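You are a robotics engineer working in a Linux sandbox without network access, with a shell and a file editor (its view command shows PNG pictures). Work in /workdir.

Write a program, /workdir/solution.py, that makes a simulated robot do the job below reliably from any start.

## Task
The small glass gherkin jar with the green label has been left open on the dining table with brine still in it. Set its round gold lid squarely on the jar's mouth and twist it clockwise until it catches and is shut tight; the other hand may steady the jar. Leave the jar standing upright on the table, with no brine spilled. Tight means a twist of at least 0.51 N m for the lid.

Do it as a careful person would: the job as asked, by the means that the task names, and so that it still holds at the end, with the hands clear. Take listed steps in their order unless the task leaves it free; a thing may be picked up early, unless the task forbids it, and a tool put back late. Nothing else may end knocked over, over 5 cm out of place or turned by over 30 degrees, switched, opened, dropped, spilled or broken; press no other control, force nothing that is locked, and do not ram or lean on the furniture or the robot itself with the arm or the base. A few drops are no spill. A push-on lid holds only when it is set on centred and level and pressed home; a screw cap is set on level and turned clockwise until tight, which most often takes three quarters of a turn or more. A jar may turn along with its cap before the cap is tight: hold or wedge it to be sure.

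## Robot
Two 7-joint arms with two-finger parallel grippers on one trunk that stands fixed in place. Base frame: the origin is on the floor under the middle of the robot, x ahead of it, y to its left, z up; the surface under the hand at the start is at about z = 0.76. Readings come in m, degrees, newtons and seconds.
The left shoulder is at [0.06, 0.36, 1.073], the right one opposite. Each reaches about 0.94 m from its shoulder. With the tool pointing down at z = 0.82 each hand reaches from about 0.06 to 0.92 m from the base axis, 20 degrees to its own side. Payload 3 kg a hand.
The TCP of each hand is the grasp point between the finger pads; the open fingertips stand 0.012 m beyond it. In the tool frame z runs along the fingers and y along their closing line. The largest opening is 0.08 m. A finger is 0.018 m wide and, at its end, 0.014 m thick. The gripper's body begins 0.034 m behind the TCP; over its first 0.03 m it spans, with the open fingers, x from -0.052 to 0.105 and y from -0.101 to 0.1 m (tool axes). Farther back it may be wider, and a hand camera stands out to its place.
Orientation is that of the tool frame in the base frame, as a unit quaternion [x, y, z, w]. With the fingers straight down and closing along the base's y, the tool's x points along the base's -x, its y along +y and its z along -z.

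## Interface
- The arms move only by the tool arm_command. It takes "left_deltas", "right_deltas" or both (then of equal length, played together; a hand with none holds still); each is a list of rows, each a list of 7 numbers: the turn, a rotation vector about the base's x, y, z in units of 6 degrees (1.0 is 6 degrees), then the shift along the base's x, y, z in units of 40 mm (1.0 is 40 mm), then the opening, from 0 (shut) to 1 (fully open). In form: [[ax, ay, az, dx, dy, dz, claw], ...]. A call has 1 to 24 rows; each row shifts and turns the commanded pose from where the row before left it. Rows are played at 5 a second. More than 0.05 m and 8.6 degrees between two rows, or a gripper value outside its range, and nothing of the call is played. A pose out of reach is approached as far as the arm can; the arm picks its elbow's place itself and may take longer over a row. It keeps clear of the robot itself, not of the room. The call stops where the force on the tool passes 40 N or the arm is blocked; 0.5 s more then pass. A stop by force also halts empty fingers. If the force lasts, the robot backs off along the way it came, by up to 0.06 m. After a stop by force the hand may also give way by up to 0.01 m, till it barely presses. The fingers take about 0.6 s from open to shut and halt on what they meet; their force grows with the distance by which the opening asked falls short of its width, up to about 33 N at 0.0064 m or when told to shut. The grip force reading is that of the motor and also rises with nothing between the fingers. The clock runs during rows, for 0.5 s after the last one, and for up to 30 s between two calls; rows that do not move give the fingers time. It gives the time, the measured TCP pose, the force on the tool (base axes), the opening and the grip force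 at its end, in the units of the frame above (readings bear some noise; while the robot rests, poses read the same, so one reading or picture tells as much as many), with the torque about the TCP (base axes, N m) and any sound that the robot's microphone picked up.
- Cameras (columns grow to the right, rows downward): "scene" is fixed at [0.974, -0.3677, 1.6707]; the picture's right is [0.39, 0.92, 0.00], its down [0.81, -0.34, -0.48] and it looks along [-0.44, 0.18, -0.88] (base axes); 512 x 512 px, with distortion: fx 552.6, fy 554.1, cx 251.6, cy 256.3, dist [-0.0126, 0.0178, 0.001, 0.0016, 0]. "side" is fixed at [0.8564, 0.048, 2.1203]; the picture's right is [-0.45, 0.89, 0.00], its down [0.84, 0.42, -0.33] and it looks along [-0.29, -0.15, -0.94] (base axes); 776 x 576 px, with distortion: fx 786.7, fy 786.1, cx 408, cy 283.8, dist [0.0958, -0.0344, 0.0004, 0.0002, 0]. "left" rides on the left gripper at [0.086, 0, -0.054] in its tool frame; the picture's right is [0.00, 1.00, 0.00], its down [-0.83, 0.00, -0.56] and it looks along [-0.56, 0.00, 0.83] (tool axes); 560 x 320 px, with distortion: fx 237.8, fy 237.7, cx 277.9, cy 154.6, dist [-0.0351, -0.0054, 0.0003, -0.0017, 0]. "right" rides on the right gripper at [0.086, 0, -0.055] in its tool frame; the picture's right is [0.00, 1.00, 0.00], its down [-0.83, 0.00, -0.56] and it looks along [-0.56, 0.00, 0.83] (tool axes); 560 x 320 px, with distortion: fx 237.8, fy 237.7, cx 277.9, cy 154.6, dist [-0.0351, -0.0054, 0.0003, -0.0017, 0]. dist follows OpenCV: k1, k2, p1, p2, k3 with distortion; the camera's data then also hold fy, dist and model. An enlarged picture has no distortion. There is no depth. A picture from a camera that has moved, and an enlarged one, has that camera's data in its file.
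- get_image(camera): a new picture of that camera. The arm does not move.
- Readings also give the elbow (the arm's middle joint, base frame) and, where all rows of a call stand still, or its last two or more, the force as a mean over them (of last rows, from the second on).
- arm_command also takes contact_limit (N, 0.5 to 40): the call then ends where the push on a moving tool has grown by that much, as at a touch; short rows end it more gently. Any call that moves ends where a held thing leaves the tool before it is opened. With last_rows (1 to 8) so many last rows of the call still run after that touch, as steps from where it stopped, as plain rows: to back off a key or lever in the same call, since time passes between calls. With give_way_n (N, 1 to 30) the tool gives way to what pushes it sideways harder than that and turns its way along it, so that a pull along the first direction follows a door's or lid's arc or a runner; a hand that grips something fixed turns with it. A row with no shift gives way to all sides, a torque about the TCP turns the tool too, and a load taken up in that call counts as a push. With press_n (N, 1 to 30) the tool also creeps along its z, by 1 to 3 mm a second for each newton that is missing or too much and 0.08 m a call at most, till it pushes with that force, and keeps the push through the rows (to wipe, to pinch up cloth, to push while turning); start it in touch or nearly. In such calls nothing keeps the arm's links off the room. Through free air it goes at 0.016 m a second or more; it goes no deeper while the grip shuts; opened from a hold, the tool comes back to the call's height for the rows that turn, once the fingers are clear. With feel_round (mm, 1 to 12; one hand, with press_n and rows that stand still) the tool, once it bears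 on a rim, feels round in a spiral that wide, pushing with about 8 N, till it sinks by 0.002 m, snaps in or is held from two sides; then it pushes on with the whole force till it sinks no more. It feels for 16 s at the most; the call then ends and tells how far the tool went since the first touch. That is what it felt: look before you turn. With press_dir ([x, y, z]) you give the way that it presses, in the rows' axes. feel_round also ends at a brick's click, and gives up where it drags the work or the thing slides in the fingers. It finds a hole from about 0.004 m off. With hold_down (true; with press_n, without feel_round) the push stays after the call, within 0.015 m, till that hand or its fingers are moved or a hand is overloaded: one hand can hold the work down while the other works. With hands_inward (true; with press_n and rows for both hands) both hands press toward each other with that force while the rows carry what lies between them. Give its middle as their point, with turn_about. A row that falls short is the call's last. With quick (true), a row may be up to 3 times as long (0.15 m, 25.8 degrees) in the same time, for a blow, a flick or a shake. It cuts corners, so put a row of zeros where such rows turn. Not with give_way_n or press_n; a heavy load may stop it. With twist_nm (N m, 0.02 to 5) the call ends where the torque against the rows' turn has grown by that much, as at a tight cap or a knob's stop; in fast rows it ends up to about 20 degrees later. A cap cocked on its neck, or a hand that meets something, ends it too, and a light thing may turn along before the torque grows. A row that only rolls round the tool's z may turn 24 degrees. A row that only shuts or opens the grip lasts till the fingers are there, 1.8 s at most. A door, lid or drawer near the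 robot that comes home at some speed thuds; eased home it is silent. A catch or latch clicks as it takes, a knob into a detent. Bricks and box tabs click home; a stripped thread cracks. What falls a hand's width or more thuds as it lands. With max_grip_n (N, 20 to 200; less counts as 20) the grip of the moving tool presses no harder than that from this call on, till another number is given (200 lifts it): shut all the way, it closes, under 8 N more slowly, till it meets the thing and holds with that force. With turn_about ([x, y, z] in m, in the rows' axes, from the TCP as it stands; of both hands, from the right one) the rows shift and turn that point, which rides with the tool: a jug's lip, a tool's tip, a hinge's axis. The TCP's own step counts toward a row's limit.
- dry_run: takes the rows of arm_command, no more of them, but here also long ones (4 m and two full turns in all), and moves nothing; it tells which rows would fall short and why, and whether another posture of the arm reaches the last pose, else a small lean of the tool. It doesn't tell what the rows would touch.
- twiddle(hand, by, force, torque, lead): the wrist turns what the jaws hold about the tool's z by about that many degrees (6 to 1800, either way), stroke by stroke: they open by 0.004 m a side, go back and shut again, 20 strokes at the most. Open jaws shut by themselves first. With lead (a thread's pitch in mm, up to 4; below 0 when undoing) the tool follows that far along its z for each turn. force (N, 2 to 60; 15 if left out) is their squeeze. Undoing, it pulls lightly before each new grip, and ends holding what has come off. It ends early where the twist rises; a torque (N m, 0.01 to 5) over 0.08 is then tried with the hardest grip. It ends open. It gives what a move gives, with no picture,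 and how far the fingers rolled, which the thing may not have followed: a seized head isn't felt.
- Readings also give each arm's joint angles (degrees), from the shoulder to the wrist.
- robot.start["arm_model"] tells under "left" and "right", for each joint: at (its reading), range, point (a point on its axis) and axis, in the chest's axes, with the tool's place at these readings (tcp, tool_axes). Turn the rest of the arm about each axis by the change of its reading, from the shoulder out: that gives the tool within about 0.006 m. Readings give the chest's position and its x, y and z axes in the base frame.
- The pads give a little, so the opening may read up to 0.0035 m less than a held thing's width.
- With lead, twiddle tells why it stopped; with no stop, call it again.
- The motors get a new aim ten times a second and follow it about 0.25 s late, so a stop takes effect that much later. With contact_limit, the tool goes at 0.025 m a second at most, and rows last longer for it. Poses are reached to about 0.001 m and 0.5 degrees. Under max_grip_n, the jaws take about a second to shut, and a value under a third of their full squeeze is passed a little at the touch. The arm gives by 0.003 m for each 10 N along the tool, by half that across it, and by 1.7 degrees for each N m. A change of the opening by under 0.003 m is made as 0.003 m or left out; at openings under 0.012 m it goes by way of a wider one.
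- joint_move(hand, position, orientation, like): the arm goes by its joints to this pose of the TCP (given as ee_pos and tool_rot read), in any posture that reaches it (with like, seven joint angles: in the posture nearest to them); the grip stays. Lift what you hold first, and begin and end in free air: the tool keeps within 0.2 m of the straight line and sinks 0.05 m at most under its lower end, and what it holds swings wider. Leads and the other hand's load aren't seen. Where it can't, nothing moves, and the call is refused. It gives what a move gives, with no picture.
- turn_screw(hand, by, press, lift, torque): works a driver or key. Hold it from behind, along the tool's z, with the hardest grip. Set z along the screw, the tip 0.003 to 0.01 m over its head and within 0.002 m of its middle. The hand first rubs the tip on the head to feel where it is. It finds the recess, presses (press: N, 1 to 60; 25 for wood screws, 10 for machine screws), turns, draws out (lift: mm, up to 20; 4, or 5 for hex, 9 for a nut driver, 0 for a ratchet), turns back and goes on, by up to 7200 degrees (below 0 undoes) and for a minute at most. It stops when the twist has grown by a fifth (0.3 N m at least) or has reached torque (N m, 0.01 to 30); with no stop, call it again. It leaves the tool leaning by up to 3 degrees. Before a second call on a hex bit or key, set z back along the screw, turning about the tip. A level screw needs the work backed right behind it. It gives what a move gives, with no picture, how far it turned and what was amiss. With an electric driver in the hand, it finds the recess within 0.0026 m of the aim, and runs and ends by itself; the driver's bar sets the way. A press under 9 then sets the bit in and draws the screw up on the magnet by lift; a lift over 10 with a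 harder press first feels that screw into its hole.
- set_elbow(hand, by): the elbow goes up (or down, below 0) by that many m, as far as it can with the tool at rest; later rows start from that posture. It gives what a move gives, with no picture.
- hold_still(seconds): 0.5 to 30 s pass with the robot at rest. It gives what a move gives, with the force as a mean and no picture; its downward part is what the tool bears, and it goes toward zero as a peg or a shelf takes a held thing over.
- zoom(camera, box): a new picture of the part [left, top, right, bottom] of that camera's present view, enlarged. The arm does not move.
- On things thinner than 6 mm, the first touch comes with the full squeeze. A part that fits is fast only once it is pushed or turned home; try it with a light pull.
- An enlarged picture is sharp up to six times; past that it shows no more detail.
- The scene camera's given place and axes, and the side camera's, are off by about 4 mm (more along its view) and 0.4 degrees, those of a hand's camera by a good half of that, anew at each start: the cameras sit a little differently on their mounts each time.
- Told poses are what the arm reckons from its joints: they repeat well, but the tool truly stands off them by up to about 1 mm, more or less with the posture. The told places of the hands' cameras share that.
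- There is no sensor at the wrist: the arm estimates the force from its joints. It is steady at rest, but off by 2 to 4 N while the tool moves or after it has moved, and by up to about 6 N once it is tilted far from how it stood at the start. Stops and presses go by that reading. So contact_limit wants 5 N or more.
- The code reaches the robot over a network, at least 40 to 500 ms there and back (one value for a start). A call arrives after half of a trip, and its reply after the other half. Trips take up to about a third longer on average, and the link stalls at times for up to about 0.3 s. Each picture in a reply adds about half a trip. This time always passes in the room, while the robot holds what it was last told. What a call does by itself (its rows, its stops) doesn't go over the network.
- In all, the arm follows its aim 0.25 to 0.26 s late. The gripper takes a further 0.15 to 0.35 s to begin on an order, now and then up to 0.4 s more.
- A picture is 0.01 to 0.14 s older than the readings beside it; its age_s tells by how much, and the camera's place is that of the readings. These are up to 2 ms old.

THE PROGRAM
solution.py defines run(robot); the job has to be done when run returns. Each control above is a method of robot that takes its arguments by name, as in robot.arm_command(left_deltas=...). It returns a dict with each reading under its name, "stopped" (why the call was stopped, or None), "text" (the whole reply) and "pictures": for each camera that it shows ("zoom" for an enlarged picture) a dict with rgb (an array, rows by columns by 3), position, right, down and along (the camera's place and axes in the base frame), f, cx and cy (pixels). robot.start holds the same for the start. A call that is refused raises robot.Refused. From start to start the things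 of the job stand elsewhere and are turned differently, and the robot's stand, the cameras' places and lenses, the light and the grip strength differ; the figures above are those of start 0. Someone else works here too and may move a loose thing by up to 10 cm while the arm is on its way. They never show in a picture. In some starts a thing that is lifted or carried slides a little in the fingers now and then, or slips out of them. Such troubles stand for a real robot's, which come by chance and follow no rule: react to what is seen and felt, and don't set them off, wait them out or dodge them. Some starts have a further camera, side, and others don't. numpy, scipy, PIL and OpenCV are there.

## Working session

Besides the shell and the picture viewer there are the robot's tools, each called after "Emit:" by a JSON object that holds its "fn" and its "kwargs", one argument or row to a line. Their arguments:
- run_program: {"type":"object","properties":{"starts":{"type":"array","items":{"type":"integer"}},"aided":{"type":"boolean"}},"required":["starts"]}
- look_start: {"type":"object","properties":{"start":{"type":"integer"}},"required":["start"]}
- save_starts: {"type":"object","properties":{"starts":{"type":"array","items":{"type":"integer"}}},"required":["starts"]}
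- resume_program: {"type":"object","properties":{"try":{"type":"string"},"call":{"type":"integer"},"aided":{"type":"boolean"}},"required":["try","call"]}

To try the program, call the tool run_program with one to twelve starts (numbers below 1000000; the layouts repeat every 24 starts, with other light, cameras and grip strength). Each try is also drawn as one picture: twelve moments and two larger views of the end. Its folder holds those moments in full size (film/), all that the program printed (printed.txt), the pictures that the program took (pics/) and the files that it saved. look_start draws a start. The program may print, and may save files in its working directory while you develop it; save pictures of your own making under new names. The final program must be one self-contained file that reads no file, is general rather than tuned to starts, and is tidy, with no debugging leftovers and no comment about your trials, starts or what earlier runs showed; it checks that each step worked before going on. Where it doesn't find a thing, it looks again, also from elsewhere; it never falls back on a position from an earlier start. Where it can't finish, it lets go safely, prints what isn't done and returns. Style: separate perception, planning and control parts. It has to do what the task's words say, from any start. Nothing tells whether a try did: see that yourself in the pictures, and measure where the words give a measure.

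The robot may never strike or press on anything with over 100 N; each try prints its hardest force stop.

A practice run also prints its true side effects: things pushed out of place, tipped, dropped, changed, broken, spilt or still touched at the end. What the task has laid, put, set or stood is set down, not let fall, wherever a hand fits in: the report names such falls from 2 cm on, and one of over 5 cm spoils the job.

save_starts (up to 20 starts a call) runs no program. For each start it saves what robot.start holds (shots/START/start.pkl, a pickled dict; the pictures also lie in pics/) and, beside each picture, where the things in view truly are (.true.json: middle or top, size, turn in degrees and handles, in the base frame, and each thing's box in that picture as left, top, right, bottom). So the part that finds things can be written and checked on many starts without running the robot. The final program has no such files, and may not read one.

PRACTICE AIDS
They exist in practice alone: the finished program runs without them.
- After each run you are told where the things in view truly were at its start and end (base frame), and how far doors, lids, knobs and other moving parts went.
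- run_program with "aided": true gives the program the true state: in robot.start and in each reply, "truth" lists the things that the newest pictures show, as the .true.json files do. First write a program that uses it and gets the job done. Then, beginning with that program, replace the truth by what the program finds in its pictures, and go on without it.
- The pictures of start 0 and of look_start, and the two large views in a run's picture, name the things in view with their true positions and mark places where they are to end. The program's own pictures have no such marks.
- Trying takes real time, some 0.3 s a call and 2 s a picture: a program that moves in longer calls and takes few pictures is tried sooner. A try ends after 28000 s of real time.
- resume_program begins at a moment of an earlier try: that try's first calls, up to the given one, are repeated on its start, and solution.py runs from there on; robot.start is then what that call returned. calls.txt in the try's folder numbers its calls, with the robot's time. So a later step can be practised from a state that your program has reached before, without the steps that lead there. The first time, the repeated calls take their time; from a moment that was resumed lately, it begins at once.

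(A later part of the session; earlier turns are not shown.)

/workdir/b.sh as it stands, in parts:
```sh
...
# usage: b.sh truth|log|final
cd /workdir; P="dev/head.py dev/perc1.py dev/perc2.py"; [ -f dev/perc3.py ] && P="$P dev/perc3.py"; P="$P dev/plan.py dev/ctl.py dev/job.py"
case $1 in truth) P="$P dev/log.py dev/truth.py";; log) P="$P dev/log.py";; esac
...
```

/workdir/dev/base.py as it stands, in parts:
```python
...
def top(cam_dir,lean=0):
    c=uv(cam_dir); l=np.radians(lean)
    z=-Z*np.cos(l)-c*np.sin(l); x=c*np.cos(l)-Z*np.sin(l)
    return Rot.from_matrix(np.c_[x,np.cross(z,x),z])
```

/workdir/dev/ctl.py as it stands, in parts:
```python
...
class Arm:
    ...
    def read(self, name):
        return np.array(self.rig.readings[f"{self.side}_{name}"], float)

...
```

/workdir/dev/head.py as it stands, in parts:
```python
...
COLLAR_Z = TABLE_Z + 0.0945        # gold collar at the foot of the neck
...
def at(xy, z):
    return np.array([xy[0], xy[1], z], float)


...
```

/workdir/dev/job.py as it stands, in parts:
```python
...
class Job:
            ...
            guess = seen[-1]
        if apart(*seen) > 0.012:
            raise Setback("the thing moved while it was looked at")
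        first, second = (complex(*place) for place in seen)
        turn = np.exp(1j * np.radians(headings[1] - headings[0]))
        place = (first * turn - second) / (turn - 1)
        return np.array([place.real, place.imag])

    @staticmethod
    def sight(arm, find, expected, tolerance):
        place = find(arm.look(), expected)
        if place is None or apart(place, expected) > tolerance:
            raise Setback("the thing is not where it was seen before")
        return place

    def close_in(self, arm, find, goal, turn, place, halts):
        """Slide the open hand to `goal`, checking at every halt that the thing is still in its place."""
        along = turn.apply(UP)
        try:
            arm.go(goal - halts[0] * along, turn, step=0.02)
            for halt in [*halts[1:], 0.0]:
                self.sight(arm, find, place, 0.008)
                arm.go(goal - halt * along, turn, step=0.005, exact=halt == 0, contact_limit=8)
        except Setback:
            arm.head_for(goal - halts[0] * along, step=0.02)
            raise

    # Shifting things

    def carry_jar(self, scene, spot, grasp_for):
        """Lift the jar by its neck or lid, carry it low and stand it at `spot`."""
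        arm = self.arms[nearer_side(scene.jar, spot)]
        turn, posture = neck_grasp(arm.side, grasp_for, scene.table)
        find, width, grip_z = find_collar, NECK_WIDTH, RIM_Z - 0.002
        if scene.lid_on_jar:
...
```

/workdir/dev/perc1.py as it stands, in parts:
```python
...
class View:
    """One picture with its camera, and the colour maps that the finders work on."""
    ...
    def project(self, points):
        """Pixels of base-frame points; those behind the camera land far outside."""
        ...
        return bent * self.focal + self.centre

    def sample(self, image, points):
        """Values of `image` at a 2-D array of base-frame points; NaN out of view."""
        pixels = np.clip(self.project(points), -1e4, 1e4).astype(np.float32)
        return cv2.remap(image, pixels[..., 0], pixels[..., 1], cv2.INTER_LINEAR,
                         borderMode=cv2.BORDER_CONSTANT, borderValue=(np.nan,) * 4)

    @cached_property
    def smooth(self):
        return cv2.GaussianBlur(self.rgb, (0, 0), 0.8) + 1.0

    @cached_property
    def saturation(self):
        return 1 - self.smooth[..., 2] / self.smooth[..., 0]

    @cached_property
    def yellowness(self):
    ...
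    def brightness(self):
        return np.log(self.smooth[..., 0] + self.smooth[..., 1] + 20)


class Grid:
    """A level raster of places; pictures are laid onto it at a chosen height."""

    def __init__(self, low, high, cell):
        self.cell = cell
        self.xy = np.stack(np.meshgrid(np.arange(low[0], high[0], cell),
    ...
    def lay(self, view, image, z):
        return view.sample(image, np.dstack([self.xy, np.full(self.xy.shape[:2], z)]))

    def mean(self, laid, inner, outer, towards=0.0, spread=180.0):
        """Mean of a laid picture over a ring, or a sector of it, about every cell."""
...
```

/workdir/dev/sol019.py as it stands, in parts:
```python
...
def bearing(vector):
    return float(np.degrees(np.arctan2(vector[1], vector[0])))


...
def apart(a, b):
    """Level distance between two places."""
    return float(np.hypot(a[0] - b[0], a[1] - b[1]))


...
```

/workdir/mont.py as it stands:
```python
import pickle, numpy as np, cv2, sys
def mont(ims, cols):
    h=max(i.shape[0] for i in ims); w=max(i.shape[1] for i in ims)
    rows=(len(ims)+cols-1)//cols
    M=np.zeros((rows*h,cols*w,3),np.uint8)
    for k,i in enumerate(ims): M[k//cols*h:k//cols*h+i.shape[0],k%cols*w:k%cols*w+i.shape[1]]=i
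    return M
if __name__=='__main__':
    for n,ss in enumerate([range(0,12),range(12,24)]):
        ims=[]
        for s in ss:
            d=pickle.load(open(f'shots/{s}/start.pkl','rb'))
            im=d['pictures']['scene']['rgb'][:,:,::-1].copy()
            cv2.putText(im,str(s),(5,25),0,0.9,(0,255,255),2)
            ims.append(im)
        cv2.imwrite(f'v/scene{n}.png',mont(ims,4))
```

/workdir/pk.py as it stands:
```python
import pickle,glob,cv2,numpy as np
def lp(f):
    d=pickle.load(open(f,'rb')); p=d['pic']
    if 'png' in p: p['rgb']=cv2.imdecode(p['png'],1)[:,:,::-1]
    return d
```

View /workdir/v/a.png

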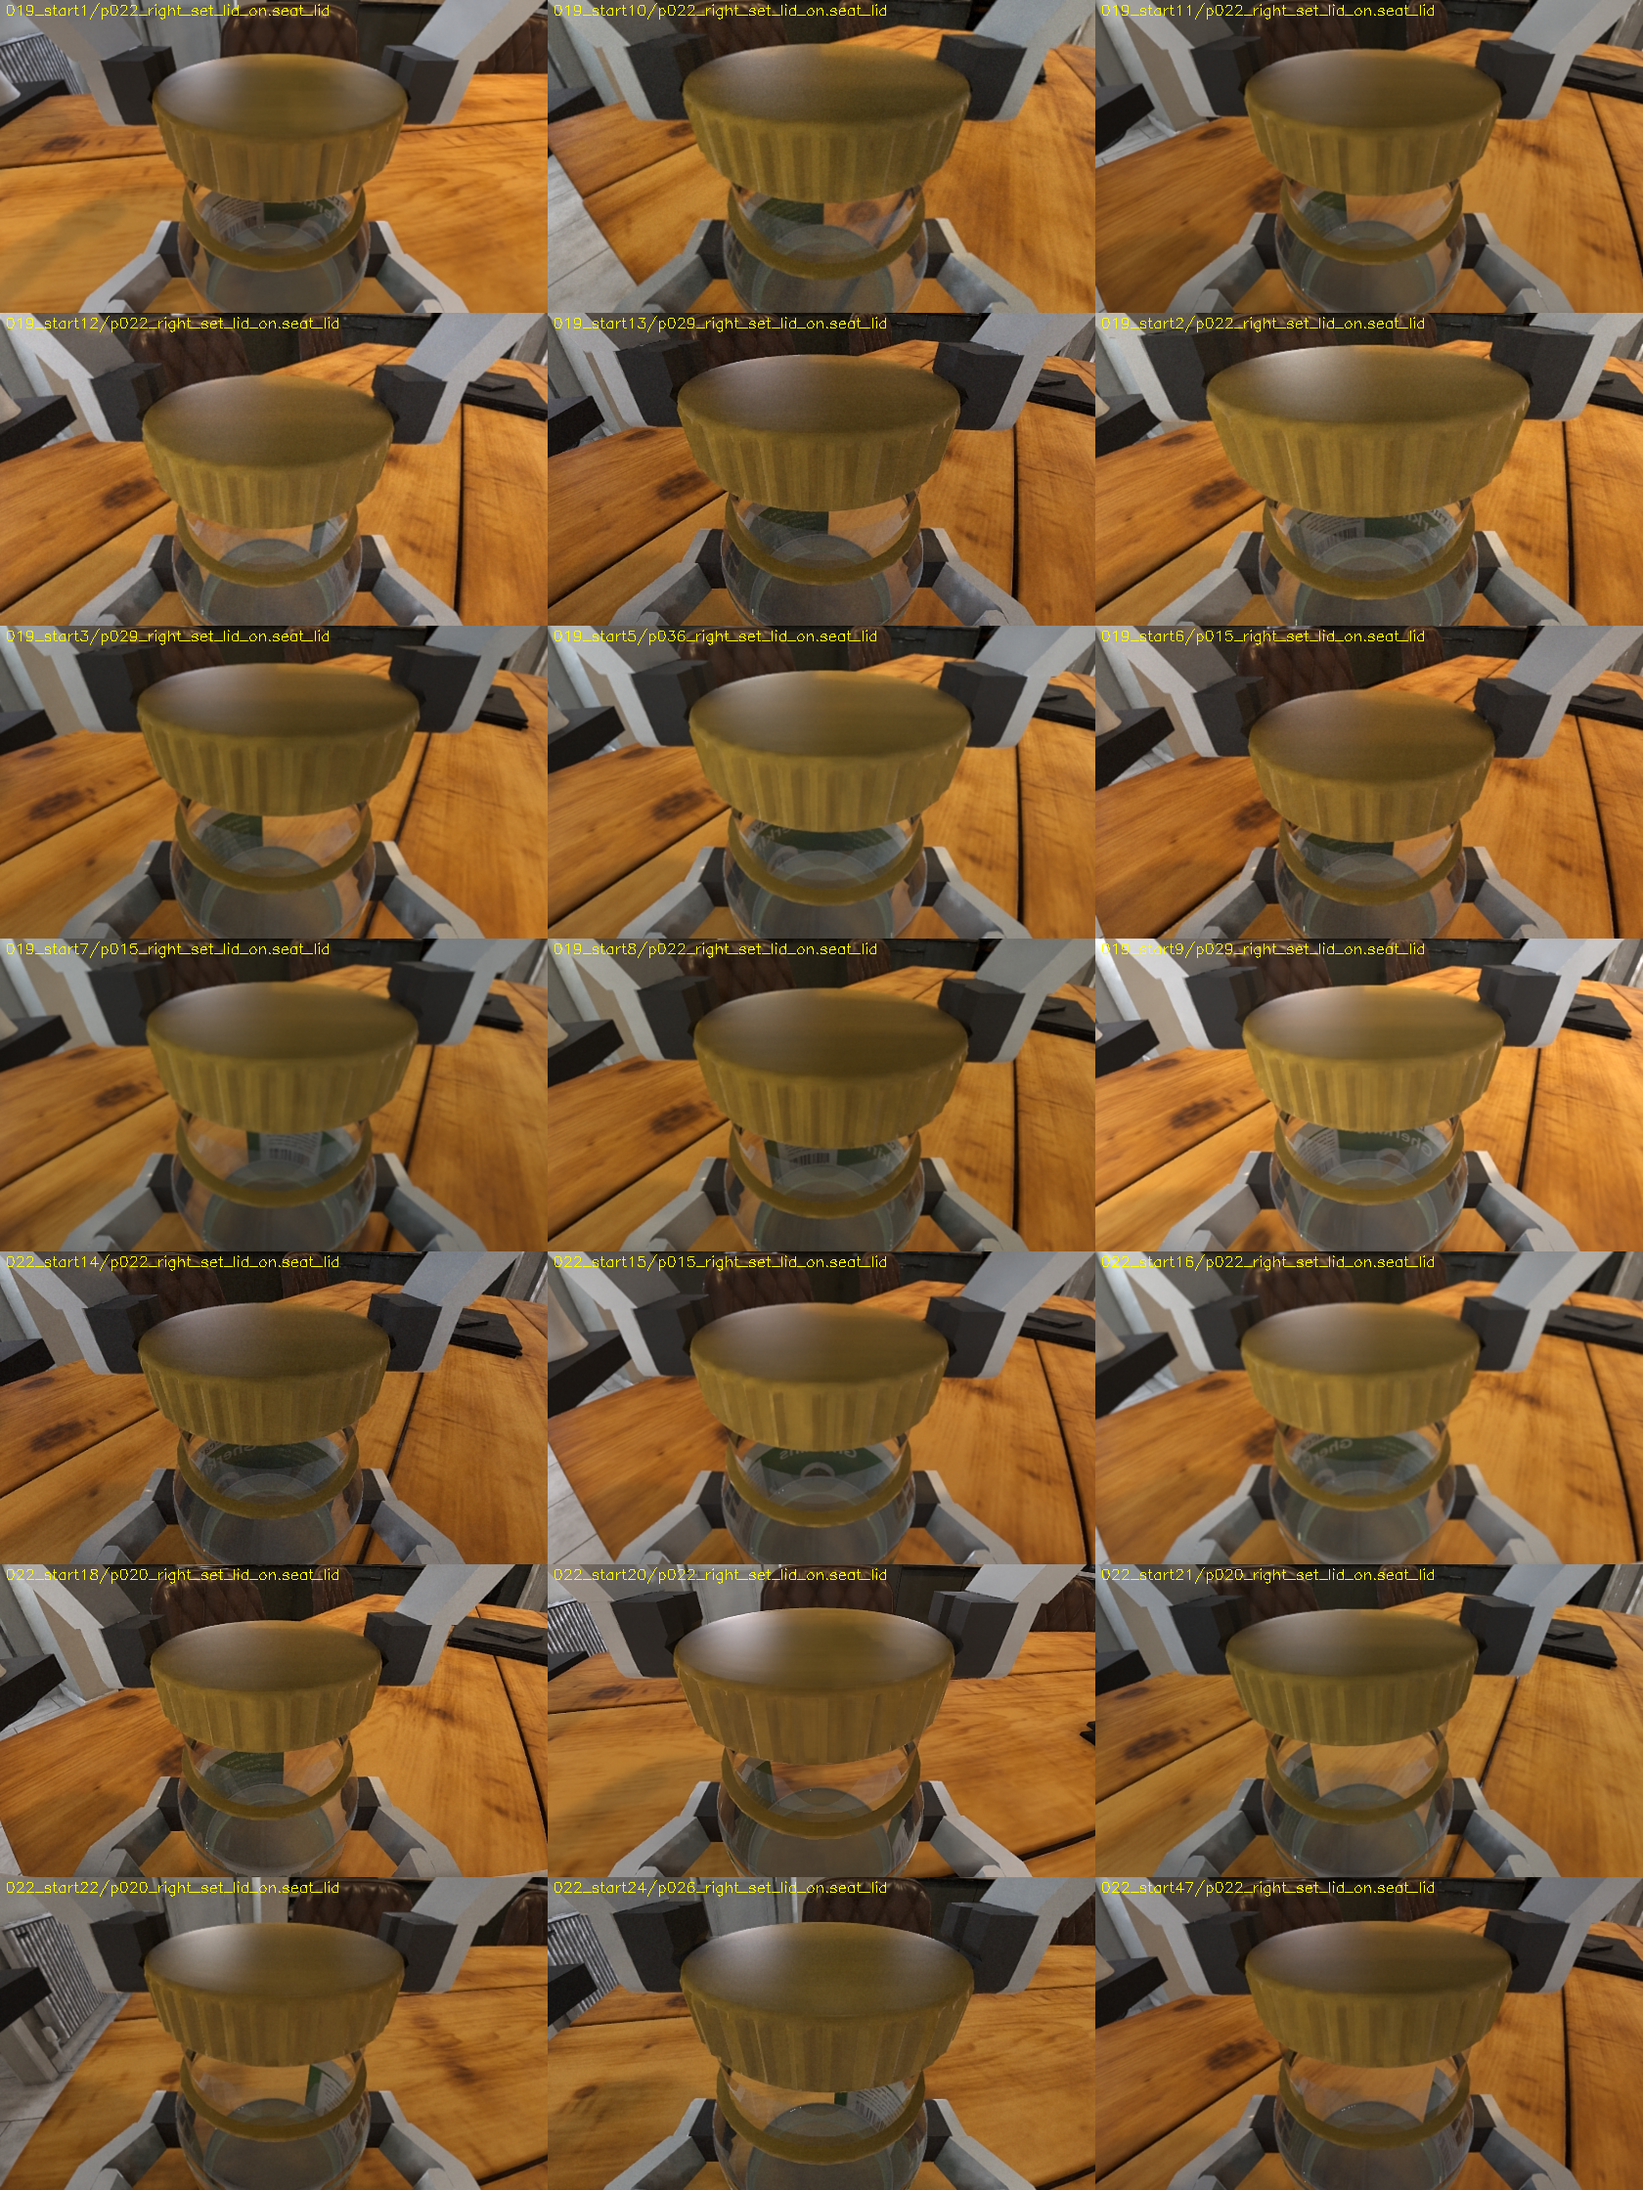

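```bash
cd /workdir; cat > v2.py <<'E'
import sys
from pk import *
from mont import mont
exec(open('dev/head.py').read()+open('dev/perc1.py').read())
ims=[]
for f in sys.argv[3:]:
    d=lp(f); v=View(d['pic']); P=at(d['truth']['jar']['centre'],COLLAR_Z); c=v.project(P); r=0.05*v.focal[0]/((P-v.origin)@v.axes[2])
    M=np.array([[r/120,0,c[0]-r],[0,r/120,c[1]-r]])
    im=cv2.warpAffine(d['pic']['rgb'][:,:,::-1].copy(),M,(240,240),flags=cv2.WARP_INVERSE_MAP|cv2.INTER_CUBIC)
    cv2.putText(im,f.split('/')[1][9:]+' '+f.split('/')[2][:4],(5,15),0,0.5,(0,255,255),1); ims.append(im)
cv2.imwrite(sys.argv[1],mont(ims,int(sys.argv[2])))
E
F=""; for r in runs/019_start{1,10,12,13,8} runs/022_start{16,20,47}; do F="$F $(ls $r/p*_*t_carry_jar.pkl | head -1) $(ls $r/p*t_carry_jar.close_in.pkl | sed -n 2p) $(ls $r/p*jar_held.locate.pkl|head -1) $(ls $r/p*jar_held.pkl) $(ls $r/p*jar_held.close_in.pkl | sed -n '1p;3p') $(ls $r/p*set_lid_on.pkl)"; done; python3 v2.py v/a.png 7 $F
```

```text
(no output)
```

View /workdir/v/a.png

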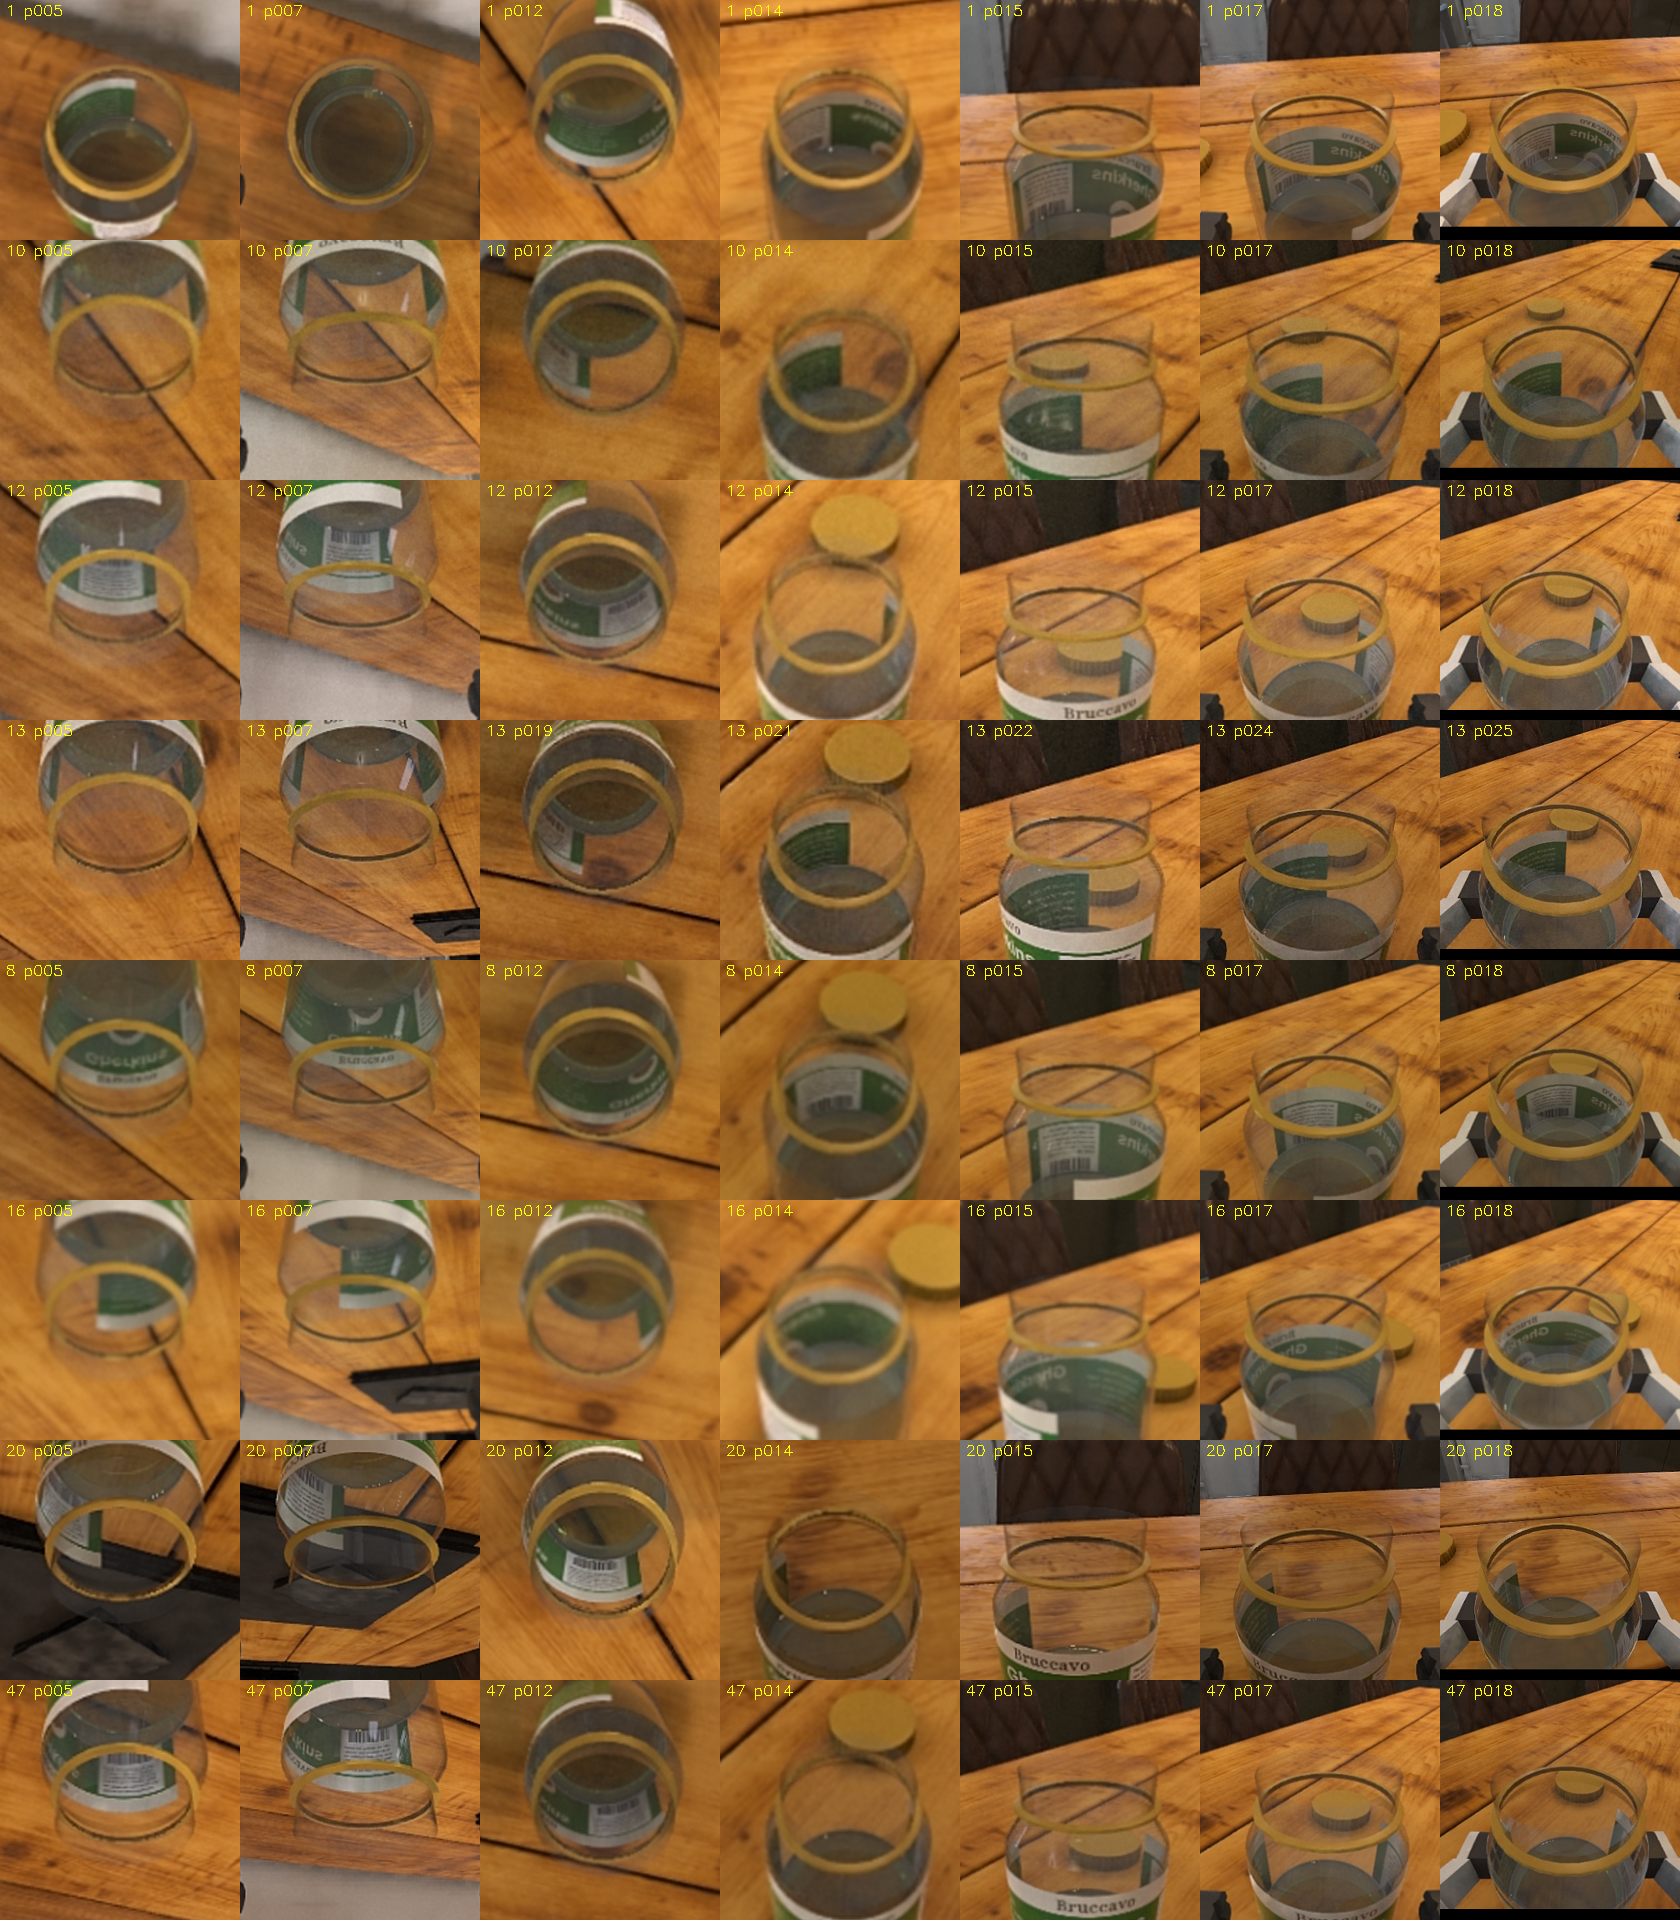

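```bash
cd /workdir; python3 - <<'E'
p=open('dev/perc1.py').read()
a=p.index('    def sample(self'); b=p.index('    @cached_property\n    def smooth')
p=p[:a]+'''    @staticmethod
    def sample(image, pixels):
        """Values of `image` at a 2-D array of pixels; NaN out of view."""
        pixels = np.clip(pixels, -1e4, 1e4).astype(np.float32)
        return cv2.remap(image, pixels[..., 0], pixels[..., 1], cv2.INTER_LINEAR,
                         borderMode=cv2.BORDER_CONSTANT, borderValue=(np.nan,) * 4)

    def across(self, points, tangents):
        """Pixels of points on a line, and the unit steps in the picture that cross it."""
        pixels = self.project(points)
        along = self.project(points + 1e-4 * tangents) - pixels
        along /= np.linalg.norm(along, axis=-1, keepdims=True) + 1e-9
        return pixels, along[..., ::-1] * [1, -1]

    def scale(self, point):
        """Pixels to a metre near this point."""
        return self.focal[0] / max((point - self.origin) @ self.axes[2], 0.03)

'''+p[b:]
p=p.replace('''view.sample(image, np.dstack([self.xy, np.full(self.xy.shape[:2], z)]))''','''view.sample(image, view.project(np.dstack([self.xy, np.full(self.xy.shape[:2], z)])))''')
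p=p.replace('''        return np.log(self.smooth[..., 0] + self.smooth[..., 1] + 20)
''','''        return np.log(self.smooth[..., 0] + self.smooth[..., 1] + 20)

    @cached_property
    def shades(self):
        """Brightness and two colour ratios, scaled so that a clear edge is a step of one."""
        red, green, blue = cv2.split(np.log(self.smooth + 12))
        return cv2.merge([self.brightness / 0.3, (green - red) / 0.07, (blue - red) / 0.4])
''')
open('dev/perc1.py','w').write(p)
E
cat > dev/perc3.py <<'E'


def arc(radius, z, middle, spread, count):
    """Points and tangents of a level arc about the z axis; angles in radians."""
    angles = middle + spread * ((np.arange(count) + 0.5) * 2 / count - 1)
    cos, sin = np.cos(angles), np.sin(angles)
    return np.array([np.column_stack([radius * cos, radius * sin, np.full(count, z)]),
                     np.column_stack([-sin, cos, np.zeros(count)])])


def facing(view, place, radius):
    """Middle and half the width of the side of an upright cylinder that the camera sees."""
    return np.radians(bearing(view.origin - place)), np.arccos(min(radius / apart(view.origin, place), 1.0))


def lid_outline(view, top):
    """Edges of the lid about the middle of its top: far rim, lower rim and the two flanks."""
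    near, spread = facing(view, top, LID_RADIUS)
    parts = [arc(LID_RADIUS - G['bev'], 0.0, near + np.pi, np.pi - spread, 48)]
    if spread > 0.5:
        parts.append(arc(LID_RADIUS + G['rb'], -LID_HEIGHT + G['h'], near, spread, 32))
    if view.origin[2] - top[2] < apart(view.origin, top):
        flanks = np.concatenate([arc(LID_RADIUS + G['rf'], -depth, near, 2 * spread, 2)
                                 for depth in np.linspace(0.002, 0.012, 12)], axis=1)
        flanks[1] = UP
        parts.append(flanks)
    return np.concatenate(parts, axis=1)


def collar_outline(view, middle):
    """Edges of the collar about its middle: the near band, and the far inner face."""
    near, spread = facing(view, middle, COLLAR_RADIUS)
    return np.concatenate([arc(G['ro'], -G['hb'], near, spread + 0.35, 40),
                           arc(G['ri'], G['ht'], near, spread, 30),
                           arc(G['rj'], -G['hc'], near + np.pi, 1.3, 24),
                           arc(G['rj'], G['hu'], near + np.pi, 1.3, 24)], axis=1)

G=dict(bev=0.001,rb=0,h=0,rf=0,ro=0.029,ri=0.027,rj=0.027,hb=0.0015,ht=0.0015,hc=0.0015,hu=0.0015)

def lattice(steps, count=1):
    """All combinations of up to `count` steps either way along each axis."""
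    axes = [np.arange(-count, count + 1) * step if step else [0.0] for step in steps]
    return np.stack(np.meshgrid(*axes, indexing="ij"), -1).reshape(-1, len(steps))


def fit_outline(view, outline, guess, reach, freedom):
    """Shift and tip an outline till it lies on the picture's edges.

    A pose is x, y, z and how far the rim rises along x and along y over 30 mm; `freedom`
    weighs the steps in each.  Returns the pose and the share of the outline on an edge.
    """
    points, tangents = outline
    pose = np.r_[guess, 0.0, 0.0]

    def contrast(poses, image, gap):
        moved = points + poses[:, None, :3]
        moved[..., 2] += poses[:, 3:] @ points[:, :2].T / 0.03
        moved[..., :2] -= poses[:, None, 3:] * points[:, 2:] / 0.03
        pixels, normals = view.across(moved, tangents)
        steps = view.sample(image, pixels + gap * normals) - view.sample(image, pixels - gap * normals)
        return np.nan_to_num(np.linalg.norm(steps, axis=-1))

    first = True
    for step in reach / 5 / 2.0 ** np.arange(5):
        gap = max(0.8 * step * view.scale(pose[:3]), 1.2)
        image = cv2.GaussianBlur(view.shades, (0, 0), 0.5 * gap)
        moves = lattice(step * np.multiply(freedom, [1, 1, 1, 0, 0]), 5) if first else lattice(step * np.array(freedom))
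        for _ in range(1 if first else 8):
            move = moves[np.argmax(np.log1p(contrast(pose + moves, image, gap)).mean(axis=1))]
            pose = pose + move
            if not move.any():
                break
        first = False
    c=contrast(pose[None], image, 1.5 * gap)
    global LAST; LAST=np.log1p(c).mean()
    return pose, float(np.mean(c > 0.5))


def collar_evidence(view, places):
    """Per place: how much of a thin gold or dark ring shows there."""
    middle = places.mean(axis=0)
    points, tangents = arc(COLLAR_RADIUS, 0.0, np.radians(bearing(view.origin - middle)), np.pi, 48)
    pixels, normals = view.across(places[:, None] + points, tangents)
    sides = normals * view.scale(middle) * 0.004

    def ridge(image):
        flanks = np.maximum(view.sample(image, pixels + sides), view.sample(image, pixels - sides))
        return np.clip(np.nan_to_num(view.sample(image, pixels) - flanks), 0, 1)

    gold, dark = ridge(view.gold / 0.6), ridge(-view.brightness / 0.2)
    far = np.abs(np.arange(48) - 23.5) > 13
    return np.where(far, np.maximum(gold, dark), gold).mean(axis=1)
E
cat > t4.py <<'E'
import sys,time
from pk import *
exec(''.join(open('dev/%s.py'%n).read() for n in ('head','perc1','perc2','perc3')))
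np.set_printoptions(precision=1,suppress=True,linewidth=200)
from collections import defaultdict
R=defaultdict(list); t0=time.time()
for r in sorted(glob.glob('runs/019_*')+glob.glob('runs/022_*')):
    k=defaultdict(int)
    for f in sorted(glob.glob(r+'/p*.pkl')):
        w=f.split('_',3)[3][:-4]
        if w not in('carry_jar','carry_jar.close_in','jar_held.locate','jar_held','jar_held.close_in','set_lid_on'): continue
        d=lp(f); v=View(d['pic']); P=at(d['truth']['jar']['centre'],COLLAR_Z)
        k[w]+=1
        if w=='jar_held.close_in': w+=str(k[w])
        pl=P+lattice([0.0015,0.0015,0],26); s=collar_evidence(v,pl); i=np.argmax(s); e=pl[i]-P
        far=np.linalg.norm(pl-pl[i],axis=1)>0.015
        R[w].append((np.linalg.norm(e)*1000,s[i],s[far].max(),f))
for w,L in R.items():
    a=np.array([l[:3] for l in L]); print(w,len(L),'err',np.percentile(a[:,0],[50,90,100]),'score',np.percentile(a[:,1],[0,10,50])*100,'2nd',np.percentile(a[:,2],[50,90,100])*100,L[np.argmax(a[:,0])][3][5:22],L[np.argmin(a[:,1])][3][5:22])
print(time.time()-t0)
E
python3 t4.py
```

```text
carry_jar 28 err [3.4 7.5 8.1] score [50.4 83.1 90.9] 2nd [21.2 27.1 34.7] 019_start2/p005_r 022_start24/p010_
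carry_jar.close_in 56 err [ 3.4  7.6 10.6] score [50.7 75.2 93.2] 2nd [24.6 29.3 32.9] 019_start9/p007_l 022_start24/p005_
jar_held.locate 48 err [3.  4.4 6.4] score [59.5 75.4 86.5] 2nd [25.7 29.6 32.3] 022_start24/p016_ 019_start2/p012_r
jar_held 24 err [2.6 4.2 4.2] score [36.4 54.3 58.9] 2nd [24.2 30.4 33.2] 019_start12/p014_ 019_start8/p014_r
jar_held.close_in1 24 err [ 3.9  9.5 13.8] score [64.4 73.2 89.5] 2nd [26.8 32.4 35.2] 019_start6/p008_r 019_start6/p008_r
jar_held.close_in2 24 err [ 3.8  7.2 10.5] score [54.7 66.9 83.6] 2nd [29.1 33.1 36.2] 019_start6/p009_r 019_start6/p009_r
jar_held.close_in3 24 err [3.  5.6 6.7] score [54.  60.6 80.4] 2nd [27.6 32.1 36.8] 019_start12/p017_ 019_start2/p017_r
set_lid_on 24 err [2.1 4.4 5.4] score [45.8 54.4 77.6] 2nd [32.1 35.4 37.6] 022_start24/p022_ 019_start2/p018_r
7.521397113800049
```

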